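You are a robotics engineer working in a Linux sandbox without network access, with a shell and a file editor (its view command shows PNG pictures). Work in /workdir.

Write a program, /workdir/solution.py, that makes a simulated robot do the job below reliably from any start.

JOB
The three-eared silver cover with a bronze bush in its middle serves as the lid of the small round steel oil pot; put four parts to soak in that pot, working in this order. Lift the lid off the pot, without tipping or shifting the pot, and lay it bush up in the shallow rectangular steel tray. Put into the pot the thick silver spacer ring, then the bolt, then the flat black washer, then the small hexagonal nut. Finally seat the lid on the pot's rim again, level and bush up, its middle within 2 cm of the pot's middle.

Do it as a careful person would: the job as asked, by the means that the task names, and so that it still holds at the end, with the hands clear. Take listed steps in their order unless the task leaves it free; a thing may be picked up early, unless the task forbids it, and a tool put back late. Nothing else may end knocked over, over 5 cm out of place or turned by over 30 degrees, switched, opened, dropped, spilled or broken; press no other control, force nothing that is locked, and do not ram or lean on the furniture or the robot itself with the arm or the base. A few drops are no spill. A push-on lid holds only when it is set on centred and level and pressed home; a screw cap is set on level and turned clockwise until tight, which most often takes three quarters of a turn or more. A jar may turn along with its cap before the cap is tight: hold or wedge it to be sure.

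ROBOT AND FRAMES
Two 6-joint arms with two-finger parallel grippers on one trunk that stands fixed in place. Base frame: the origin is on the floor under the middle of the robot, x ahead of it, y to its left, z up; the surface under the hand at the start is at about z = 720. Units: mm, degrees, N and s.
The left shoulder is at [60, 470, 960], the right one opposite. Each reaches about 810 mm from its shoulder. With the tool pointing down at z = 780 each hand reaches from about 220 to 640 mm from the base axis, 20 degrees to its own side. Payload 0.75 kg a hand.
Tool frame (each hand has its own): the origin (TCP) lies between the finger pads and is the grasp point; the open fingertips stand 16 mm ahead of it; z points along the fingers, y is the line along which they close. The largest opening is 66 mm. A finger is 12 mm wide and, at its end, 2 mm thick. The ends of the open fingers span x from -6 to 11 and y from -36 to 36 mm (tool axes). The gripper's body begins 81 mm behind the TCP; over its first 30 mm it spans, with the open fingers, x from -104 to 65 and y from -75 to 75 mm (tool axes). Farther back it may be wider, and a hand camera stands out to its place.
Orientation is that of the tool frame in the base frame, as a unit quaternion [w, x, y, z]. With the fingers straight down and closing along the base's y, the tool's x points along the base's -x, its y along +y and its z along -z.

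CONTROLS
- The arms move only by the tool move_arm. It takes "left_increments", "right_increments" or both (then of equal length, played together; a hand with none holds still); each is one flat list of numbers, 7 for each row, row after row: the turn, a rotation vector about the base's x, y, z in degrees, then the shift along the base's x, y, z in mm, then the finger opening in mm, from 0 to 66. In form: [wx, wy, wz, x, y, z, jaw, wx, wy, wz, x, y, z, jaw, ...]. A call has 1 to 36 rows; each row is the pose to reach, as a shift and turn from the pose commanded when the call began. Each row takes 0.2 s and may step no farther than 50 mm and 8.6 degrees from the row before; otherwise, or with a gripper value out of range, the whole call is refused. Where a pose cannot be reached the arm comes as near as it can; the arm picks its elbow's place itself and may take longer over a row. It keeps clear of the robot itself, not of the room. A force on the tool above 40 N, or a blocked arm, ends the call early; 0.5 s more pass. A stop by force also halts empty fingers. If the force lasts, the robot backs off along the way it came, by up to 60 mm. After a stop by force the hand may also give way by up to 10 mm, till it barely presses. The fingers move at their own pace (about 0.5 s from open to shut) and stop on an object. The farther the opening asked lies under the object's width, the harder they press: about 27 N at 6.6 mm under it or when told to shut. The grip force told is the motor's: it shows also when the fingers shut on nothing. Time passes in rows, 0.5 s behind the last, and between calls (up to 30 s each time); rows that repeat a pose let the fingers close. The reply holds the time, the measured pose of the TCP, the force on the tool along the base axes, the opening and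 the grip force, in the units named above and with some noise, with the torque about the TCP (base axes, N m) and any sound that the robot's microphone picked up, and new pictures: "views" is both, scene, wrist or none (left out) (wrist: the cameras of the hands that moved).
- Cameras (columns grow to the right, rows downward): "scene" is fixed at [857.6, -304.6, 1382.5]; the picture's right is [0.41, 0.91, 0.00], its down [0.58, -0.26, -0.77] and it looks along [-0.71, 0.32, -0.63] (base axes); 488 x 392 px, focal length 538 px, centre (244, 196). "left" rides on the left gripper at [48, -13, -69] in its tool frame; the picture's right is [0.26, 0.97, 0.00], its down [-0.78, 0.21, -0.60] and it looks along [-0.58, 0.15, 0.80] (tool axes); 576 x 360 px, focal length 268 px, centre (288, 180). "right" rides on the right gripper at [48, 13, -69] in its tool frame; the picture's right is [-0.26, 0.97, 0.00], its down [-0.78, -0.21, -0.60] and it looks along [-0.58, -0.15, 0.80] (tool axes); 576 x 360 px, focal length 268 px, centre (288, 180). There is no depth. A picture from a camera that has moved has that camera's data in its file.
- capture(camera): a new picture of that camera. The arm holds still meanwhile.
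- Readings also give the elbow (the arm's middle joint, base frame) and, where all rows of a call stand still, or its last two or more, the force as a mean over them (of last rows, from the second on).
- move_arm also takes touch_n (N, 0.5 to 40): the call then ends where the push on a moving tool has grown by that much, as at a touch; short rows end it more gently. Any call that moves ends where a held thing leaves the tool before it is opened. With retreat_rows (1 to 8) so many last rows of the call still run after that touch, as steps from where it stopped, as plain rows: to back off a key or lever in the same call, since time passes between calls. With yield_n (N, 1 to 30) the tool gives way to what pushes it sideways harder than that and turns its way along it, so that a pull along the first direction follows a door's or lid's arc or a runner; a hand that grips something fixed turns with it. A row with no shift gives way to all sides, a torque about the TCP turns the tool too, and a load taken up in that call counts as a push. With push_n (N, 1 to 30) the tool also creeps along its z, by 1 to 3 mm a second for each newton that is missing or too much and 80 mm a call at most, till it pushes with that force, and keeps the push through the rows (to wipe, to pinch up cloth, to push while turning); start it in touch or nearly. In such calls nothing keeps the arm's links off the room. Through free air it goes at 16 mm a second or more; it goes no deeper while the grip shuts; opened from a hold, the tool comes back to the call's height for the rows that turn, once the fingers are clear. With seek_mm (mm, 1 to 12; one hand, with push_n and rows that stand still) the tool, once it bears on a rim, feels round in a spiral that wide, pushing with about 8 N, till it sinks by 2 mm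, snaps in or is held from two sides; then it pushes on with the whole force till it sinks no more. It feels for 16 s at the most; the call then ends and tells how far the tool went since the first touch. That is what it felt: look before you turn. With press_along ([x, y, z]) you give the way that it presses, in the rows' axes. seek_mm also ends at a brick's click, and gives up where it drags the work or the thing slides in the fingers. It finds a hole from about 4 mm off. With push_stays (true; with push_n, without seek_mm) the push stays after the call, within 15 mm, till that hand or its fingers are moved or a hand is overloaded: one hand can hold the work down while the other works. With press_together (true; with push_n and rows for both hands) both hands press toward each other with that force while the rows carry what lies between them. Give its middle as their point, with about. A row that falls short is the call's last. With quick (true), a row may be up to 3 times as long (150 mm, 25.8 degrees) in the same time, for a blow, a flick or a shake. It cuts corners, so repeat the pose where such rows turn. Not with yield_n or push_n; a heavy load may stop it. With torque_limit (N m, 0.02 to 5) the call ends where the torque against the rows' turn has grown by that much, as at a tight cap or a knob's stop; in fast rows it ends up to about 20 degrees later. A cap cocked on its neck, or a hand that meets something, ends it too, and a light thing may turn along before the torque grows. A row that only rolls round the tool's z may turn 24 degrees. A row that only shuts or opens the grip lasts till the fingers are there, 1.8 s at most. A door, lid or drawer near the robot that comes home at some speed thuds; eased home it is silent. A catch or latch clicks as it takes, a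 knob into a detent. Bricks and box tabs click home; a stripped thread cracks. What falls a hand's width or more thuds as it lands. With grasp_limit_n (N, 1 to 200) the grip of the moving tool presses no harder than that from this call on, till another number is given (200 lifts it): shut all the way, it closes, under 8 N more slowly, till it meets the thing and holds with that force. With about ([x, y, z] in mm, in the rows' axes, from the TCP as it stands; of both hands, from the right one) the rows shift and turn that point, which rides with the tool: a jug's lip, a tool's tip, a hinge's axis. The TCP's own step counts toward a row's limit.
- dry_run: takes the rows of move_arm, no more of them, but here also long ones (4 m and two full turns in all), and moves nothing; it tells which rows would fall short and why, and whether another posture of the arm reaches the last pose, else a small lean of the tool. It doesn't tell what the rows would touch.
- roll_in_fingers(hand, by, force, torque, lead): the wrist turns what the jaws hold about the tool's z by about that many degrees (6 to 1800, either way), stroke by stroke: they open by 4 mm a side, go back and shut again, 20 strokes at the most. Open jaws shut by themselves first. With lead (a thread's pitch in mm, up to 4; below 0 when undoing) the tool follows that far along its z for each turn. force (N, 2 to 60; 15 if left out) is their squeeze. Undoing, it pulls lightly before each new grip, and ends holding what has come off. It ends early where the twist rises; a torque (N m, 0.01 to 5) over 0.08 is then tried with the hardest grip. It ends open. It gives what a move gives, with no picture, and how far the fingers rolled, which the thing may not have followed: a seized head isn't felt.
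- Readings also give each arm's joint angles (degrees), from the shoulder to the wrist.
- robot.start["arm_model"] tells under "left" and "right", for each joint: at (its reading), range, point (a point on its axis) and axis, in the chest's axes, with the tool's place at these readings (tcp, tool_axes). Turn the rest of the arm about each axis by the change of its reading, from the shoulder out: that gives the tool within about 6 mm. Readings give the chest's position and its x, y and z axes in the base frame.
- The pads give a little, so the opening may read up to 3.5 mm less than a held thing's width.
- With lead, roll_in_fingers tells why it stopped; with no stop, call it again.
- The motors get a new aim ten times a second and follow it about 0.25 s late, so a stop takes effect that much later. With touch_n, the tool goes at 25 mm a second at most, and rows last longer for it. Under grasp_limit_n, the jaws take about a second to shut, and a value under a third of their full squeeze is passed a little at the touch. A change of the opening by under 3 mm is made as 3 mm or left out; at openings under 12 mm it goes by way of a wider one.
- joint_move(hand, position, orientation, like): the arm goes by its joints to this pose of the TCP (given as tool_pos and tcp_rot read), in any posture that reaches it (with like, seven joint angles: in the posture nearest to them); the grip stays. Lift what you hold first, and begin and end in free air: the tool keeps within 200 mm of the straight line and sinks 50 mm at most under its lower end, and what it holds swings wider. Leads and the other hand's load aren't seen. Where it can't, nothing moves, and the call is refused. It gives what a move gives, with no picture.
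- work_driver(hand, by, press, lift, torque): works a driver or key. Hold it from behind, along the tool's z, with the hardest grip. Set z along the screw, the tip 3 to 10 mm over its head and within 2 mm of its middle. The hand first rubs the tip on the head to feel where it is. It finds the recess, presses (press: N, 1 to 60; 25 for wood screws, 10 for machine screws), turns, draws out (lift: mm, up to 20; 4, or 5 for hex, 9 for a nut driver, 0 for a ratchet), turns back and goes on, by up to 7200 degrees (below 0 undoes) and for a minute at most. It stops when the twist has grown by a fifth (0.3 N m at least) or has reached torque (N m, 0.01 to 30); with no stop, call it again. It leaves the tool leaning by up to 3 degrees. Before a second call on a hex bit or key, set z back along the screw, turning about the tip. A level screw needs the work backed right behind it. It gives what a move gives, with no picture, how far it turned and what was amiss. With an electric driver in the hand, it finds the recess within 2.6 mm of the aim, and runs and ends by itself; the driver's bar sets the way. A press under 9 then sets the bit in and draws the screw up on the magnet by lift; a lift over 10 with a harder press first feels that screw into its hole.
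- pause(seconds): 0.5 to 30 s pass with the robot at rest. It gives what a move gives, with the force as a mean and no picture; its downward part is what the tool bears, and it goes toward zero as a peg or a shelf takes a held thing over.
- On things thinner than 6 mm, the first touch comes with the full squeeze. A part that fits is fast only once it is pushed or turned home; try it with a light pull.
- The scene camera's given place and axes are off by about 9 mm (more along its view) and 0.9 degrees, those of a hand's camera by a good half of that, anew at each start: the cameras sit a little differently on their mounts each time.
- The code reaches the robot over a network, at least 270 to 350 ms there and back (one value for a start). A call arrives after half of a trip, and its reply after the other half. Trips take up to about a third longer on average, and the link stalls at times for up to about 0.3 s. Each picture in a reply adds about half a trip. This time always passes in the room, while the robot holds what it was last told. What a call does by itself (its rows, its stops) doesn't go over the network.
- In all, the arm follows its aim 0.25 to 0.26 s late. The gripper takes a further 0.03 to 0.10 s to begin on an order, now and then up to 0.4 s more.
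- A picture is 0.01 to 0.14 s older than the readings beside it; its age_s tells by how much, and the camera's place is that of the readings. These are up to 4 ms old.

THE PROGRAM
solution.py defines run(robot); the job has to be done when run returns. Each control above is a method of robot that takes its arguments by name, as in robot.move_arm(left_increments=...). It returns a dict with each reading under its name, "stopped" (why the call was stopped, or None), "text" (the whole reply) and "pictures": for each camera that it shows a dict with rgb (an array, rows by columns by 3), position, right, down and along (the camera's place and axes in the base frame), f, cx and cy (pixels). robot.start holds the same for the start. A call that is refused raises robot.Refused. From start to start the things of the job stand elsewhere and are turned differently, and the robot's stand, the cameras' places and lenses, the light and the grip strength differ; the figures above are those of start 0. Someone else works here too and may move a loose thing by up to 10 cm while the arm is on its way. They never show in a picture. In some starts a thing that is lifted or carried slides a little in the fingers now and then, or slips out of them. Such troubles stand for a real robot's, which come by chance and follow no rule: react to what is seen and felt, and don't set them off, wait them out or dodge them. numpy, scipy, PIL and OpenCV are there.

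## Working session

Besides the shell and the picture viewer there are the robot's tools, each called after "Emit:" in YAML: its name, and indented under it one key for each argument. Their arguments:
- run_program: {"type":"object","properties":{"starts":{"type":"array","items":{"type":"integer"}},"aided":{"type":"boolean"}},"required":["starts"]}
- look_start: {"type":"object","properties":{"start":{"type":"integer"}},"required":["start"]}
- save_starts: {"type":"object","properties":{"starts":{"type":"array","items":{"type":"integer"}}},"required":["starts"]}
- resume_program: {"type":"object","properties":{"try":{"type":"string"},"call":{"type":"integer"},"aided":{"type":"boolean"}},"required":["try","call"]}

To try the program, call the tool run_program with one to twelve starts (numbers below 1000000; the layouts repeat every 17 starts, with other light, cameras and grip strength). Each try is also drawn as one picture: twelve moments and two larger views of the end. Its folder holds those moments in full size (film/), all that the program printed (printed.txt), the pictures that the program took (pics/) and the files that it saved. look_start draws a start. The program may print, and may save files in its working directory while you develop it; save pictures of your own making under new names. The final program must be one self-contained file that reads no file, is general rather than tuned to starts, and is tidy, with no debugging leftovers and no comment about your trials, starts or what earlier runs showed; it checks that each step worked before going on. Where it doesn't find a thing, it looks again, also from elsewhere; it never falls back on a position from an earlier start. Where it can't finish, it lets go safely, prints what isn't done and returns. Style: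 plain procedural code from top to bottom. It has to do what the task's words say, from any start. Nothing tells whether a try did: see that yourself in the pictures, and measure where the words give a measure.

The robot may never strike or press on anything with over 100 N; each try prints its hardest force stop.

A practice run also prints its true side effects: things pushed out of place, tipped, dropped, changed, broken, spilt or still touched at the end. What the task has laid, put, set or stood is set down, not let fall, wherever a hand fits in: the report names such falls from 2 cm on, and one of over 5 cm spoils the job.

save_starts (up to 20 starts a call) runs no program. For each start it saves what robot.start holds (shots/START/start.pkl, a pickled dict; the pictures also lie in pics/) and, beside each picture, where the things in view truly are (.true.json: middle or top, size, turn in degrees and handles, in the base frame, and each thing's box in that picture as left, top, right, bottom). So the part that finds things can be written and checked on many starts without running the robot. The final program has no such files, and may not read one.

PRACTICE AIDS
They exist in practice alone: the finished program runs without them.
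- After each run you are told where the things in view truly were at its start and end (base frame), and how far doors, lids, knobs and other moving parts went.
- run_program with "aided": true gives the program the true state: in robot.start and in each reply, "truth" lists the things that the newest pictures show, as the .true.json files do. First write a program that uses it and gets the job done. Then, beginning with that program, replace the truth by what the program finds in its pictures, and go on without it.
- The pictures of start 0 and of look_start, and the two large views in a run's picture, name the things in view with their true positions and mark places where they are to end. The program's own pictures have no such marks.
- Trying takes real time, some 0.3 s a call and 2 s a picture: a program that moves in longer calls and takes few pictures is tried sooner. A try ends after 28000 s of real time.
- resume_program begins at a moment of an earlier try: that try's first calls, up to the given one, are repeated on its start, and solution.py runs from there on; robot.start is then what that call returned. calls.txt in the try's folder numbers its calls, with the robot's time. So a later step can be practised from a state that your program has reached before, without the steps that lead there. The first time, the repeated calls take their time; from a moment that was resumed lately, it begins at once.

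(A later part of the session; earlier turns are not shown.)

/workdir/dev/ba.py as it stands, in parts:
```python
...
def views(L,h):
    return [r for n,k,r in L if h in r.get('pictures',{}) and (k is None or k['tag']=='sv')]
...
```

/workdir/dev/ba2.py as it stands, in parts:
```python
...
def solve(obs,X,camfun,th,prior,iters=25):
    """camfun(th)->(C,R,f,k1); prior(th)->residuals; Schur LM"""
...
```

View /workdir/m.png

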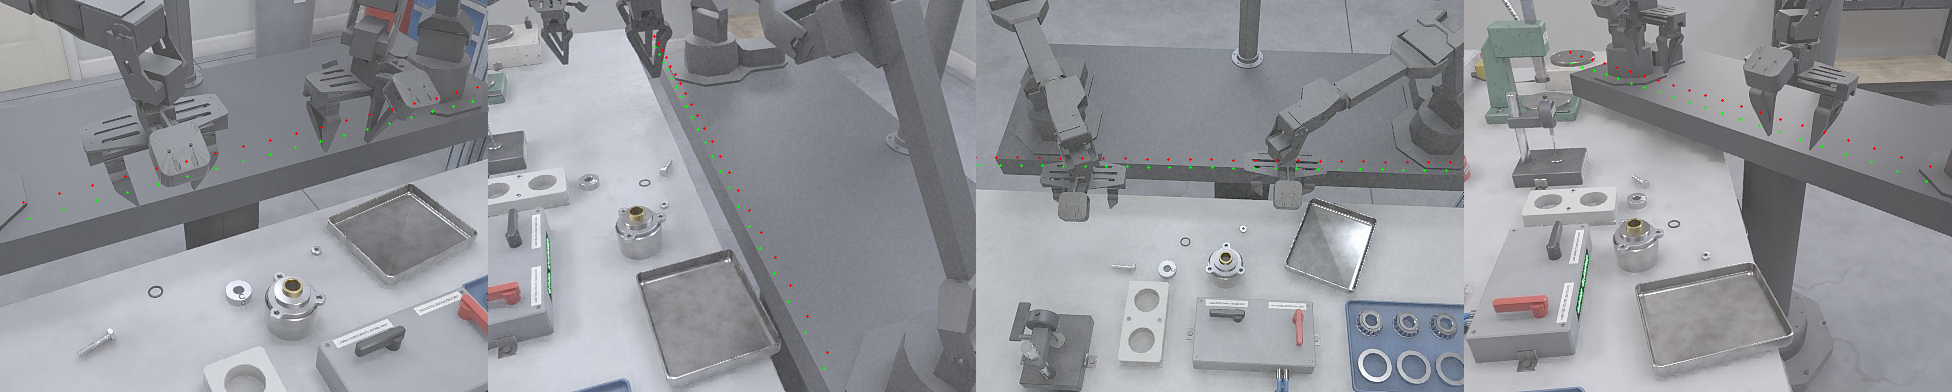

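```bash
cd /workdir; cat > dev/p1_arm.py <<'E'
from types import SimpleNamespace

import cv2
import numpy as np
from scipy.spatial.transform import Rotation

HANDS = ("left", "right")
JOINTS = [0, 1, 3, 4, 5, 6]     # the readings list a seventh joint that never moves
TIP = np.array([3.5, 0.0, 15.5])    # middle of the fingertips' ends, tool frame
OPEN = 66.0

state = SimpleNamespace()


# ---------------------------------------------------------------- kinematics

def turn(degrees):
    """Rotation matrices from rotation vectors in degrees."""
    return Rotation.from_rotvec(degrees, degrees=True).as_matrix()


def turn_between(start, end):
    return Rotation.from_matrix(end @ start.T).as_rotvec(degrees=True)


def tool_axes(yaw, tilt=0.0, lean=0.0):
    """Fingers down, camera facing yaw; tilt swings the tips forward, lean to the left."""
    return turn([0, 0, yaw]) @ turn([0, -tilt, 0]) @ turn([lean, 0, 0]) @ np.diag([-1.0, 1, -1])


def forward(hand, angles):
    """Fingertip place, tool axes, and each joint's point and axis, for one or many postures."""
    arm = state.arms[hand]
    angles = np.asarray(angles, float)
    rot = np.broadcast_to(np.eye(3), angles.shape[:-1] + (3, 3))
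    shift = np.zeros(angles.shape[:-1] + (3,))
    points, axes = [], []
    for j in range(6):
        point = rot @ arm.points[j] + shift
        points.append(point)
        axes.append(rot @ arm.axes[j])
        rot = rot @ turn((angles[..., j, None] - arm.at[j]) * arm.axes[j])
        shift = point - rot @ arm.points[j]
    return rot @ arm.tip + shift, rot @ arm.tool, np.stack(points, -2), np.stack(axes, -2)


def inverse(hand, tips, axes):
    """Postures (elbow up, wrist unflipped) for many poses, and which of them were reached."""
    tips, axes = np.atleast_2d(tips), np.reshape(axes, (-1, 3, 3))
    arm = state.arms[hand]
    side = arm.axes[0][2]
    out = tips - 215 * axes[:, :, 2] - arm.points[1]
    bearing = np.degrees(np.arctan2(out[:, 1], out[:, 0]))
    facing = np.degrees(np.arctan2(-axes[:, 0, 1], axes[:, 1, 1])) * -1
    angles = np.tile([0.0, 20, 90, 0, 70, 0], (len(tips), 1))
    angles[:, 0] = side * bearing
    angles[:, 5] = side * wrap(bearing + facing)
    for _ in range(20):
        at, rot, points, pivots = forward(hand, angles)
        twist = Rotation.from_matrix(axes @ rot.transpose(0, 2, 1)).as_rotvec()
        error = np.hstack([tips - at, 200 * twist])
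        if np.abs(error).max() < 0.02:
            break
        jac = np.concatenate([np.cross(pivots, at[:, None] - points), 200 * pivots], 2)
        normal = jac @ jac.transpose(0, 2, 1) + 50 * np.eye(6)
        step = np.degrees(np.linalg.solve(normal, jac @ error[..., None])[..., 0])
        angles += step * np.minimum(1, 25 / np.abs(step).max(1, keepdims=True).clip(1e-9))
    return angles, np.abs(error).max(1) < 0.5


def wrap(degrees):
    return (degrees + 180) % 360 - 180


def comfortable(hand, tips, axes):
    """Which poses the arm reaches with room left in every joint."""
    angles, reached = inverse(hand, tips, axes)
    low, high = [-170, -95, 22, -75, 12, -160], [170, 66, 165, 75, 118, 160]
    return reached & np.all((angles > low) & (angles < high), 1)


def gravity_torque(points, axes, tip):
    """Rough torque of the arm's own weight about each joint (N m)."""
    ends = np.concatenate([points[..., 1:, :], tip[..., None, :]], -2)
    middles = (ends[..., :-1, :] + ends[..., 1:, :]) / 2
    weights = np.triu(np.tile([7.8, 3.4, 3.9, 1.2, 7.8], (6, 1)), -1)
    levers = (middles[..., None, :, :] - points[..., None, :]) / 1000
    return np.einsum("jk,...jki,...ji->...j", weights, np.cross(levers, [0, 0, -1]), axes)


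def correction(errors, points, axes, torque):
    """Turn and shift that carry a pose as it is read into the pose as it truly is."""
    offsets = errors[:6] + torque * np.array([0, errors[6], errors[7], 0, 0, 0])
    rot = np.broadcast_to(np.eye(3), points.shape[:-2] + (3, 3))
    shift = np.zeros(points.shape[:-2] + (3,))
    for j in range(5, -1, -1):
        step = turn(axes[..., j, :] * offsets[..., j, None])
        pivot = points[..., j, :]
        shift = pivot + np.einsum("...ij,...j->...i", step, shift - pivot)
        rot = step @ rot
    return rot, shift


def correction_at(hand, angles):
    tip, _, points, axes = forward(hand, angles)
    return correction(state.errors[hand], points, axes, gravity_torque(points, axes, tip))


def read_pose(hand):
    """TCP and tool axes as the motors tell them."""
    w, x, y, z = state.reply[hand + "_tcp_rot"]
    return np.array(state.reply[hand + "_tool_pos"], float), Rotation.from_quat([x, y, z, w]).as_matrix()


def read_angles(hand):
    return np.array(state.reply[hand + "_joint angles"], float)[JOINTS]


def true_pose(hand):
    """Fingertip place and tool axes after calibration."""
    tcp, axes = read_pose(hand)
    rot, shift = correction_at(hand, read_angles(hand))
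    return rot @ (tcp + axes @ TIP) + shift, rot @ axes


def as_read(hand, tips, axes):
    """The TCP poses that the motors must show for the fingertips to be truly there."""
    angles, _ = inverse(hand, tips, axes)
    rot, shift = correction_at(hand, angles - state.errors[hand][:6])
    back = rot.transpose(0, 2, 1)
    axes = back @ axes
    return np.einsum("nij,nj->ni", back, tips - shift) - axes @ TIP, axes


# -------------------------------------------------------------------- motion

def begin(robot):
    start = robot.start
    state.robot, state.reply = robot, start
    chest, chest_axes = np.array(start["chest position"]), np.array(start["chest axes"])
    state.arms = {}
    for hand in HANDS:
        model = start["arm_model"][hand]
        axes = np.array(model["axis"])[JOINTS] @ chest_axes
        tool = Rotation.from_matrix((np.array(model["tool_axes"]) @ chest_axes).T).as_matrix()
        state.arms[hand] = SimpleNamespace(
            at=np.array(model["at"])[JOINTS], tool=tool,
            points=np.array(model["point"])[JOINTS] @ chest_axes + chest,
            axes=axes / np.linalg.norm(axes, axis=1, keepdims=True),
            tip=np.array(model["tcp"]) @ chest_axes + chest + tool @ TIP)
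    state.errors = {hand: np.zeros(14) for hand in HANDS}
    state.command = {hand: read_pose(hand) for hand in HANDS}
    state.aim = {hand: np.r_[true_pose(hand)[0], 0, 0, 0] for hand in HANDS}
    state.jaw = {hand: OPEN for hand in HANDS}
    state.views = []


def rows_for(hand, tcps, axes):
    tcp, rot = state.command[hand]
    return [float(value) for place, frame in zip(tcps, axes)
            for value in (*turn_between(rot, frame), *(place - tcp), state.jaw[hand])]


def send(hand, tcps, axes, **options):
    """One call of move_arm; False if the arm was stopped or fell short."""
    rows = {hand + "_increments": rows_for(hand, tcps, axes)}
    state.reply = state.robot.move_arm(**rows, **options)
    whole = not state.reply["stopped"] and "as far as the arm can" not in state.reply["text"]
    state.command[hand] = (tcps[-1], axes[-1]) if whole else read_pose(hand)
    return whole


def way_to(hand, poses, step):
    """Read poses, one for each row, from the present aim through the given poses."""
    last, line = state.aim[hand], []
    for pose in poses:
        change = pose - last
        count = int(max(np.linalg.norm(change[:3]) / step, np.linalg.norm(change[3:]) / 6)) + 1
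        line += [last + change * (i + 1) / count for i in range(count)]
        last = pose
    line = np.array(line)
    tcps, axes = as_read(hand, line[:, :3], np.array([tool_axes(*pose[3:]) for pose in line]))
    way, (tcp, rot) = [], state.command[hand]
    for place, frame in zip(tcps, axes):
        twist = turn_between(rot, frame)
        count = int(max(np.linalg.norm(place - tcp) / 48, np.linalg.norm(twist) / 8.3)) + 1
        way += [(tcp + (place - tcp) * i / count, turn(twist * i / count) @ rot) for i in range(1, count + 1)]
        tcp, rot = place, frame
    return way


def move(hand, *poses, jaw=None, step=35.0, rest=1):
    """Go through poses (fingertip x, y, z, then yaw, tilt, lean); False if that was cut short."""
    poses = [np.array(pose, float) for pose in poses]
    if jaw is not None:
        state.jaw[hand] = float(jaw)
    way = way_to(hand, poses, step)
    way += [way[-1]] * rest
    state.aim[hand] = poses[-1]
    for i in range(0, len(way), 20):
        if not send(hand, *zip(*way[i:i + 20])):
            return False
    return True


def look(hand):
    """Take a picture with a hand's camera and keep it with the arm's posture."""
    picture = state.robot.capture(camera=hand)["pictures"][hand]
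    frame = np.array([picture["right"], picture["down"], picture["along"]], float).T
    view = SimpleNamespace(
        hand=hand, rgb=np.ascontiguousarray(picture["rgb"]), f=picture["f"],
        centre=np.array([picture["cx"], picture["cy"]]) - 0.5,
        read_place=np.array(picture["position"], float), read_axes=Rotation.from_matrix(frame).as_matrix(),
        angles=read_angles(hand), read_tool=read_pose(hand), width=state.reply[hand + "_gripper_width"])
    state.views.append(view)
    return view
E
cat > dev/sv.py <<'E'
import sys,pickle; sys.path.insert(0,'dev')
from p1_arm import *
np.set_printoptions(precision=1,suppress=True,linewidth=160)
st=pickle.load(open('shots/0/start.pkl','rb'))
begin(SimpleNamespace(start=st))
for h in HANDS:
    t,R=true_pose(h); print(read_angles(h),inverse(h,t,R))
    print(inverse(h,np.array([[400,0,800.]]*3),np.array([tool_axes(y,15) for y in (-50,0,50)])))
fm=(st['pictures']['right']['rgb'].max(2)<60).astype(np.uint8); fm=cv2.dilate(cv2.morphologyEx(fm,cv2.MORPH_OPEN,np.ones((9,9))),np.ones((25,25)))
rng=np.random.default_rng(1);N=3000
P=np.c_[rng.integers(25,46,N)*10,rng.integers(-30,6,N)*10,rng.integers(87,99,N)*10,rng.integers(-10,20,N)*10,rng.integers(-5,5,N)*5,0*np.ones(N)]
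P=P[((P[:,1]>-200)|((P[:,0]<=330)&(P[:,2]>=940)))&((P[:,2]>=920)|(P[:,0]>=300))&((P[:,2]>=900)|(P[:,0]<=380))]
A=np.array([tool_axes(*p[3:]) for p in P]); ok=comfortable('right',P[:,:3],A); 
q=inverse('right',P[:,:3],A)[0]; ok&=(q[:,2]>35)&(q[:,4]>30)&(q[:,4]<112)&(abs(q[:,5])<135)
P=P[ok];A=A[ok];print(len(P))
X,Y=np.meshgrid(np.arange(210,600,20),np.arange(-440,150,20),indexing='ij');G=np.stack([X,Y,0*X+725],-1).reshape(-1,3)
Rc=np.array([[-.26,.97,0],[-.78,-.21,-.6],[-.58,-.15,.8]]).T
def vis(p,a):
    c=p[:3]+a@(np.array([48,13,-69])-TIP);q=(G-c)@(a@Rc);uv=q[:,:2]/q[:,2:]*268+[288,180]
    ok=(q[:,2]>0)&(uv[:,0]>15)&(uv[:,0]<560)&(uv[:,1]>15)&(uv[:,1]<345)
    u=uv.clip(0,[575,359]).astype(int);ok&=fm[u[:,1],u[:,0]]==0
    d=np.linalg.norm(G-c,axis=1);cs=(c[2]-725)/d
    return ok*np.clip((cs-.55)/.3,0,1)*np.clip(330/q[:,2].clip(1),0,1)
Vs=np.array([vis(p,a) for p,a in zip(P,A)])
sel=list(range(10))
for it in range(60):
    k=it%10; cov=Vs[[s for i,s in enumerate(sel) if i!=k]].sum(0)
    sel[k]=int(np.argmin(np.exp(-(cov+Vs)*.8).sum(1)))
print(P[sorted(sel,key=lambda s:P[s,3])]); print(np.round(Vs[sel].sum(0)).astype(int).reshape(X.shape)[::2])
E
python3 dev/sv.py
```

```text
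[54.6 29.4 61.3  0.1 90.1 54.4] (array([[54.6, 29.4, 61.3,  0.1, 90.1, 54.4]]), array([ True]))
(array([[ 54.5,  44.9,  69.1,  -1.5,  51.2,   5.3],
       [ 58.5,  49.9,  59.3, -14.2,  63.6,  64. ],
       [ 59. ,  64.4,  30.8, -14.1,  89.8, 109.6]]), array([ True,  True,  True]))
[41.5 11.1 85.9  0.  83.6 41.4] (array([[41.4, 11.1, 86. , -0. , 83.6, 41.4]]), array([ True]))
(array([[ 59. ,  64.3,  31. , -14.1,  89.7, 109.6],
       [ 58.5,  49.9,  59.4, -14.2,  63.5,  64. ],
       [ 54.5,  44.9,  69.1,  -1.5,  51.1,   5.2]]), array([ True,  True,  True]))
1350
[[ 300. -290.  950.  -20.  -15.    0.]
 [ 320. -130.  980.   20.  -25.    0.]
 [ 320. -130.  980.   20.  -25.    0.]
 [ 410. -150.  980.   40.   -5.    0.]
 [ 360. -190.  980.   50.  -20.    0.]
 [ 330.  -30.  970.   50.   -5.    0.]
 [ 370.  -50.  970.   50.    5.    0.]
 [ 290. -290.  970.   80.  -20.    0.]
 [ 280. -130.  970.   80.  -25.    0.]
 [ 280. -130.  970.   80.  -25.    0.]]
[[1 1 1 1 4 4 4 4 3 3 3 4 4 4 5 6 6 5 5 5 6 6 4 2 2 4 5 5 3 1]
 [2 2 2 4 4 4 4 4 4 4 6 5 6 6 6 6 6 6 6 5 5 5 4 5 5 5 5 5 3 5]
 [1 1 3 4 4 4 4 4 4 7 7 7 7 7 6 6 5 5 5 5 3 3 3 4 4 4 5 3 2 1]
 [1 3 3 4 4 4 5 5 7 7 7 7 7 7 7 7 7 6 6 7 6 4 3 4 4 5 5 4 3 3]
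 [2 3 3 4 5 5 5 5 5 5 5 6 6 7 6 8 8 8 8 8 8 8 6 5 4 4 3 3 2 2]
 [3 4 4 4 3 3 5 4 4 5 5 7 8 7 5 5 6 6 9 9 6 5 5 5 5 4 4 4 3 3]
 [3 3 3 3 3 4 5 5 5 6 6 6 6 7 5 6 6 6 6 6 6 6 6 5 5 4 2 3 3 3]
 [2 2 3 3 5 5 5 4 4 4 4 4 5 5 4 5 5 5 5 4 4 6 5 5 5 4 3 3 3 2]
 [2 3 3 4 4 4 4 3 3 4 4 4 5 5 3 4 4 4 4 4 4 4 5 4 4 4 4 4 4 2]
 [2 2 3 3 3 3 3 2 3 4 4 2 2 2 2 4 3 3 4 3 3 3 3 4 3 3 2 3 2 1]]
```

```bash
cd /workdir; cat > dev/e3.py <<'E'

import pickle
SURVEY = [(300, -290, 950, -20, -15, 0), (290, -290, 970, 80, -20, 0), (360, -190, 980, 50, -20, 0),
          (280, -130, 970, 80, -25, 0), (440, -110, 930, 150, 0, 0), (330, -30, 970, 50, -5, 0),
          (330, -50, 880, 20, 20, 20), (340, -150, 860, 10, 0, -20), (430, -130, 930, -70, 0, 0),
          (320, -130, 980, 20, -25, 0)]
def park(h): move(h,(320,330*(1 if h=='left' else -1),980,0,0,0))
def run(robot):
    begin(robot)
    T={}
    def note(r):
        for t in r.get('truth',[]):
            if 'centre' in t: T[t['name']]=t
    note(robot.start)
    cap=robot.capture
    class R:
        def capture(s,**k):
            r=cap(**k); note(r); return r
        def __getattr__(s,n): return getattr(robot,n)
    state.robot=R()
    try:
        park('left')
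        for h in ('right','left'):
            m=np.array([1,1,1,1,1,1]) if h=='right' else np.array([1,-1,1,-1,1,-1])
            for p in SURVEY:
                if not move(h,p*m,rest=2): print('short',h,p,state.reply['text'][-400:])
                look(h).tag='survey'
            park(h)
        for h,names in (('right',['bolt','black steel washer','steel spacer','nut','bearing end cover']),('left',['nut','bearing end cover'])):
            for n in names:
                if n not in T: print('no',n); continue
                c=np.array(T[n]['centre']); top=T[n]['foot_top_z'][1]+(11 if 'cover' in n else 0)
                d=c-state.arms[h].points[1]; yaw=np.degrees(np.arctan2(d[1],d[0]))
                if c[0]<290: yaw=np.clip(yaw,-20,20)
                for tilt in range(0,40,3):
                    if all(comfortable(h,[c[0],c[1],z],tool_axes(yaw,tilt))[0] for z in (top+45,860)): break
                else: continue
                hi=(c[0],c[1],870,yaw,tilt,0)
                ok=move(h,hi,(c[0],c[1],max(top+50,790),yaw,tilt,0),rest=2)
                if not ok: print('short',h,n,state.reply['text'][-400:])
                look(h).tag=n
                move(h,hi)
            park(h)
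        if abs(robot.start['left_tool_pos'][0]-347.7)<.2:
            h='right'
            for z in (721,740,760):
              for yaw,tilt,lean in ((0,0,0),(30,0,0),(60,0,0),(90,0,0),(135,0,0),(170,0,0),(60,0,15),(60,-15,0),(60,-10,15)):
                tc,ax=as_read(h,np.array([[330,-226,880],[330,-226,z]]+[[x,-226,z] for x in range(300,170,-4)]),np.array([tool_axes(yaw,tilt,lean)]*35))
                r=robot.dry_run(right_increments=rows_for(h,tc,ax))
                print(z,yaw,tilt,lean,r['text'][:330].replace('\n',' '))
            print(r.keys())
    finally:
        pickle.dump(dict(start=robot.start,views=state.views,truth=T),open('log.pkl','wb'))
E
cat dev/p1_arm.py dev/e3.py > solution.py
python3 - <<'E'
import sys,pickle
from solution import *
begin(SimpleNamespace(start=pickle.load(open('shots/0/start.pkl','rb'))))
P=np.array(SURVEY,float);A=np.array([tool_axes(*p[3:]) for p in P]);print(inverse('right',P[:,:3],A)[0].round(),comfortable('right',P[:,:3],A))
E
```

```text
[[  28.   -1.  111.   11.   80.   45.]
 [  46.    1.  106.  -11.   90.  -32.]
 [  44.   27.   67.   -2.  106.   -6.]
 [  61.   28.   68.   -8.  108.  -20.]
 [  44.   36.   59.   -0.   85. -106.]
 [  58.   41.   43.    1.  102.    8.]
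 [  55.   18.  104.   11.   32.   23.]
 [  55.   31.   84.  -14.   80.   50.]
 [  42.   31.   68.    0.   82.  112.]
 [  47.   32.   60.   12.  111.   29.]] [ True  True  True  True  True  True  True  True  True  True]
```

Emit:
run_program:
  starts: [0]
  aided: true

```text
start 0: the program ran to its end; ended at 142 s after 93 calls; force stops 0; side effects: none; picture: runs/004_start0/film.png
truly, at the start (base frame, mm): bearing end cover middle [400.0, -40.0, 780.0], turned -90.0 degrees; steel drip tray top [313.0, 227.0, 723.0], turned 7.0 degrees; steel spacer middle [325.0, -94.0, 728.0], turned 87.0 degrees; assembly oil pot middle [400.0, -40.0, 745.0], turned -90.0 degrees; bolt middle [327.0, -323.0, 729.0], turned -76.0 degrees; black steel washer middle [262.0, -214.0, 721.0], turned 49.0 degrees; nut middle [289.0, 69.0, 724.0], turned -73.0 degrees; bronze bush middle [400.0, -40.0, 791.0], slid to 0.0 (shut 0.0, open 11.0); black clamp lever middle [530.0, 29.0, 794.0], turned to 0.0 degrees (shut 0.0, open 90.0); gauge power key middle [578.0, -330.0, 855.0], slid to -0.0 (shut 0.0, open 2.0); red air valve middle [546.0, 170.0, 794.0], turned to 90.0 degrees (shut 0.0, open 90.0); steel drip tray middle [313.0, 227.0, 732.0], turned 7.0 degrees; gauge lifting lever middle [595.0, -374.0, 858.0], turned to -0.0 degrees (shut 0.0, open 60.0); gauge plunger middle [590.0, -330.0, 801.0], slid to -0.0 (shut 0.0, open 37.0); taper roller bearing middle [510.0, 280.0, 735.0], turned 0.0 degrees; bearing outer ring middle [605.0, 278.0, 732.0], turned -90.0 degrees
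truly, at the end (base frame, mm): bearing end cover middle [400.0, -40.0, 780.0], turned -90.0 degrees; steel drip tray top [313.0, 227.0, 723.0], turned 7.0 degrees; steel spacer middle [325.0, -94.0, 728.0], turned 87.0 degrees; assembly oil pot middle [400.0, -40.0, 745.0], turned -90.0 degrees; bolt middle [327.0, -323.0, 729.0], turned -76.0 degrees; black steel washer middle [262.0, -214.0, 721.0], turned 49.0 degrees; nut middle [289.0, 69.0, 724.0], turned -73.0 degrees; steel drip tray middle [313.0, 227.0, 732.0], turned 7.0 degrees; gauge power key middle [578.0, -330.0, 855.0], slid to -0.0 (shut 0.0, open 2.0); gauge lifting lever middle [595.0, -374.0, 858.0], turned to -0.0 degrees (shut 0.0, open 60.0); taper roller bearing middle [510.0, 280.0, 735.0], turned 0.0 degrees; gauge plunger middle [590.0, -330.0, 801.0], slid to -0.0 (shut 0.0, open 37.0); red air valve middle [546.0, 170.0, 794.0], turned to 90.0 degrees (shut 0.0, open 90.0); bronze bush middle [400.0, -40.0, 791.0], slid to 0.0 (shut 0.0, open 11.0); blue parts tray middle [560.0, 400.0, 729.0], turned -90.0 degrees; black clamp lever middle [530.0, 29.0, 794.0], turned to 0.0 degrees (shut 0.0, open 90.0)
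truly, parts that move: bronze bush slides from 0 (shut) to 11 (open) mm: 0 at the start, 0 to 0 on the way, 0 at the end; black clamp lever turns from 0 (shut) to 90 (open) degrees: 0 at the start, 0 to 0 on the way, 0 at the end; gauge power key slides from 0 (shut) to 2 (open) mm: -0 at the start, -0 to -0 on the way, -0 at the end; red air valve turns from 0 (shut) to 90 (open) degrees: 90 at the start, 90 to 90 on the way, 90 at the end; gauge lifting lever turns from 0 (shut) to 60 (open) degrees: -0 at the start, -0 to -0 on the way, -0 at the end; gauge plunger slides from 0 (shut) to 37 (open) mm: -0 at the start, -0 to -0 on the way, -0 at the end; bolts drawer slides from 0 (shut) to 360 (open) mm: 0 at the start, 0 to 0 on the way, 0 at the end; plugs drawer slides from 0 (shut) to 360 (open) mm: 0 at the start, 0 to 0 on the way, 0 at the end
7, 28, 29, 30, 31, 32, 33, 34, 35 (row 21: the arm would meet the robot's body; short by 4.0 mm and 0.0 degrees; no clear posture reaches the last pose from here)
740 60 -10 15 right hand would fall short: row 25, 26, 27, 28, 29, 30, 31, 32, 33, 34, 35 (row 25: the arm would meet the robot's body; short by 6.0 mm and 0.0 degrees; no clear posture reaches the last pose from here)
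760 0 0 0 right hand would fall short: row 29, 30, 31, 32, 33, 34, 35 (row 29: the arm would meet the robot's body; short by 7.0 mm and 0.0 degrees; no clear posture reaches the last pose from here)
760 30 0 0 right hand would fall short: row 22, 23, 24, 25, 26, 27, 28, 29, 30, 31, 32, 33, 34, 35 (row 22: the arm would meet the robot's body; short by 4.0 mm and 0.0 degrees; no clear posture reaches the last pose from here)
760 60 0 0 right hand would fall short: row 19, 20, 21, 22, 23, 24, 25, 26, 27, 28, 29, 30, 31, 32, 33, 34, 35 (row 19: the arm would meet the robot's body; short by 4.0 mm and 0.0 degrees; no clear posture reaches the last pose from here)
760 90 0 0 right hand would fall short: row 20, 21, 22, 23, 24, 25, 26, 27, 28, 29, 30, 31, 32, 33, 34, 35 (row 20: the arm would meet the robot's body; short by 4.0 mm and 0.0 degrees; no clear posture reaches the last pose from here)
760 135 0 0 right hand would fall short: row 19, 20, 21, 22, 23, 24, 25, 26, 27, 28, 29, 30, 31, 32, 33, 34, 35 (row 19: the arm would meet the robot's body; short by 4.0 mm and 0.0 degrees; no clear posture reaches the last pose from here)
760 170 0 0 right hand would fall short: row 25, 26, 27, 28, 29, 30, 31, 32, 33, 34, 35 (row 25: the arm would meet the robot's body; short by 4.0 mm and 0.0 degrees; no clear posture reaches the last pose from here)
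760 60 0 15 right hand would fall short: row 24, 25, 26, 27, 28, 29, 30, 31, 32, 33, 34, 35 (row 24: the arm would meet the robot's body; short by 6.0 mm and 0.0 degrees; no clear posture reaches the last pose from here)
760 60 -15 0 right hand would fall short: row 21, 22, 23, 24, 25, 26, 27, 28, 29, 30, 31, 32, 33, 34, 35 (row 21: the arm would meet the robot's body; short by 4.0 mm and 0.0 degrees; no clear posture reaches the last pose from here)
760 60 -10 15 right hand would fall short: row 25, 26, 27, 28, 29, 30, 31, 32, 33, 34, 35 (row 25: the arm would meet the robot's body; short by 4.0 mm and 0.0 degrees; no clear posture reaches the last pose from here)
dict_keys(['stopped', 'text', 'right hand would fall short', 'truth', 'pictures'])
```

```bash
cd /workdir; python3 - <<'E'
import re
for l in open('runs/004_start0/printed.txt'):
    m=re.match(r'(\d+ \S+ \S+ \S+) .*\(row (\d+): (.*?); short by ([\d.]+)',l)
    print((m[1],300-4*(int(m[2])-3)+float(m[4]),m[3]) if m else l[:150])
E
```

```text
('721 0 0 0', 240.0, "the arm would meet the robot's body")
('721 30 0 0', 238.0, "the arm would meet the robot's body")
('721 60 0 0', 248.0, "the arm would meet the robot's body")
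('721 90 0 0', 251.0, "the arm would meet the robot's body")
('721 135 0 0', 244.0, "the arm would meet the robot's body")
('721 170 0 0', 219.0, "the arm would meet the robot's body")
('721 60 0 15', 225.0, "the arm would meet the robot's body")
('721 60 -15 0', 236.0, "the arm would meet the robot's body")
('721 60 -10 15', 218.0, "the arm would meet the robot's body")
('740 0 0 0', 232.0, "the arm would meet the robot's body")
('740 30 0 0', 228.0, "the arm would meet the robot's body")
('740 60 0 0', 241.0, "the arm would meet the robot's body")
('740 90 0 0', 237.0, "the arm would meet the robot's body")
('740 135 0 0', 240.0, "the arm would meet the robot's body")
('740 170 0 0', 216.0, "the arm would meet the robot's body")
('740 60 0 15', 225.0, "the arm would meet the robot's body")
('740 60 -15 0', 232.0, "the arm would meet the robot's body")
('740 60 -10 15', 218.0, "the arm would meet the robot's body")
('760 0 0 0', 203.0, "the arm would meet the robot's body")
('760 30 0 0', 228.0, "the arm would meet the robot's body")
('760 60 0 0', 240.0, "the arm would meet the robot's body")
('760 90 0 0', 236.0, "the arm would meet the robot's body")
('760 135 0 0', 240.0, "the arm would meet the robot's body")
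('760 170 0 0', 216.0, "the arm would meet the robot's body")
('760 60 0 15', 222.0, "the arm would meet the robot's body")
('760 60 -15 0', 232.0, "the arm would meet the robot's body")
('760 60 -10 15', 216.0, "the arm would meet the robot's body")
dict_keys(['stopped', 'text', 'right hand would fall short', 'truth', 'pictures'])
```

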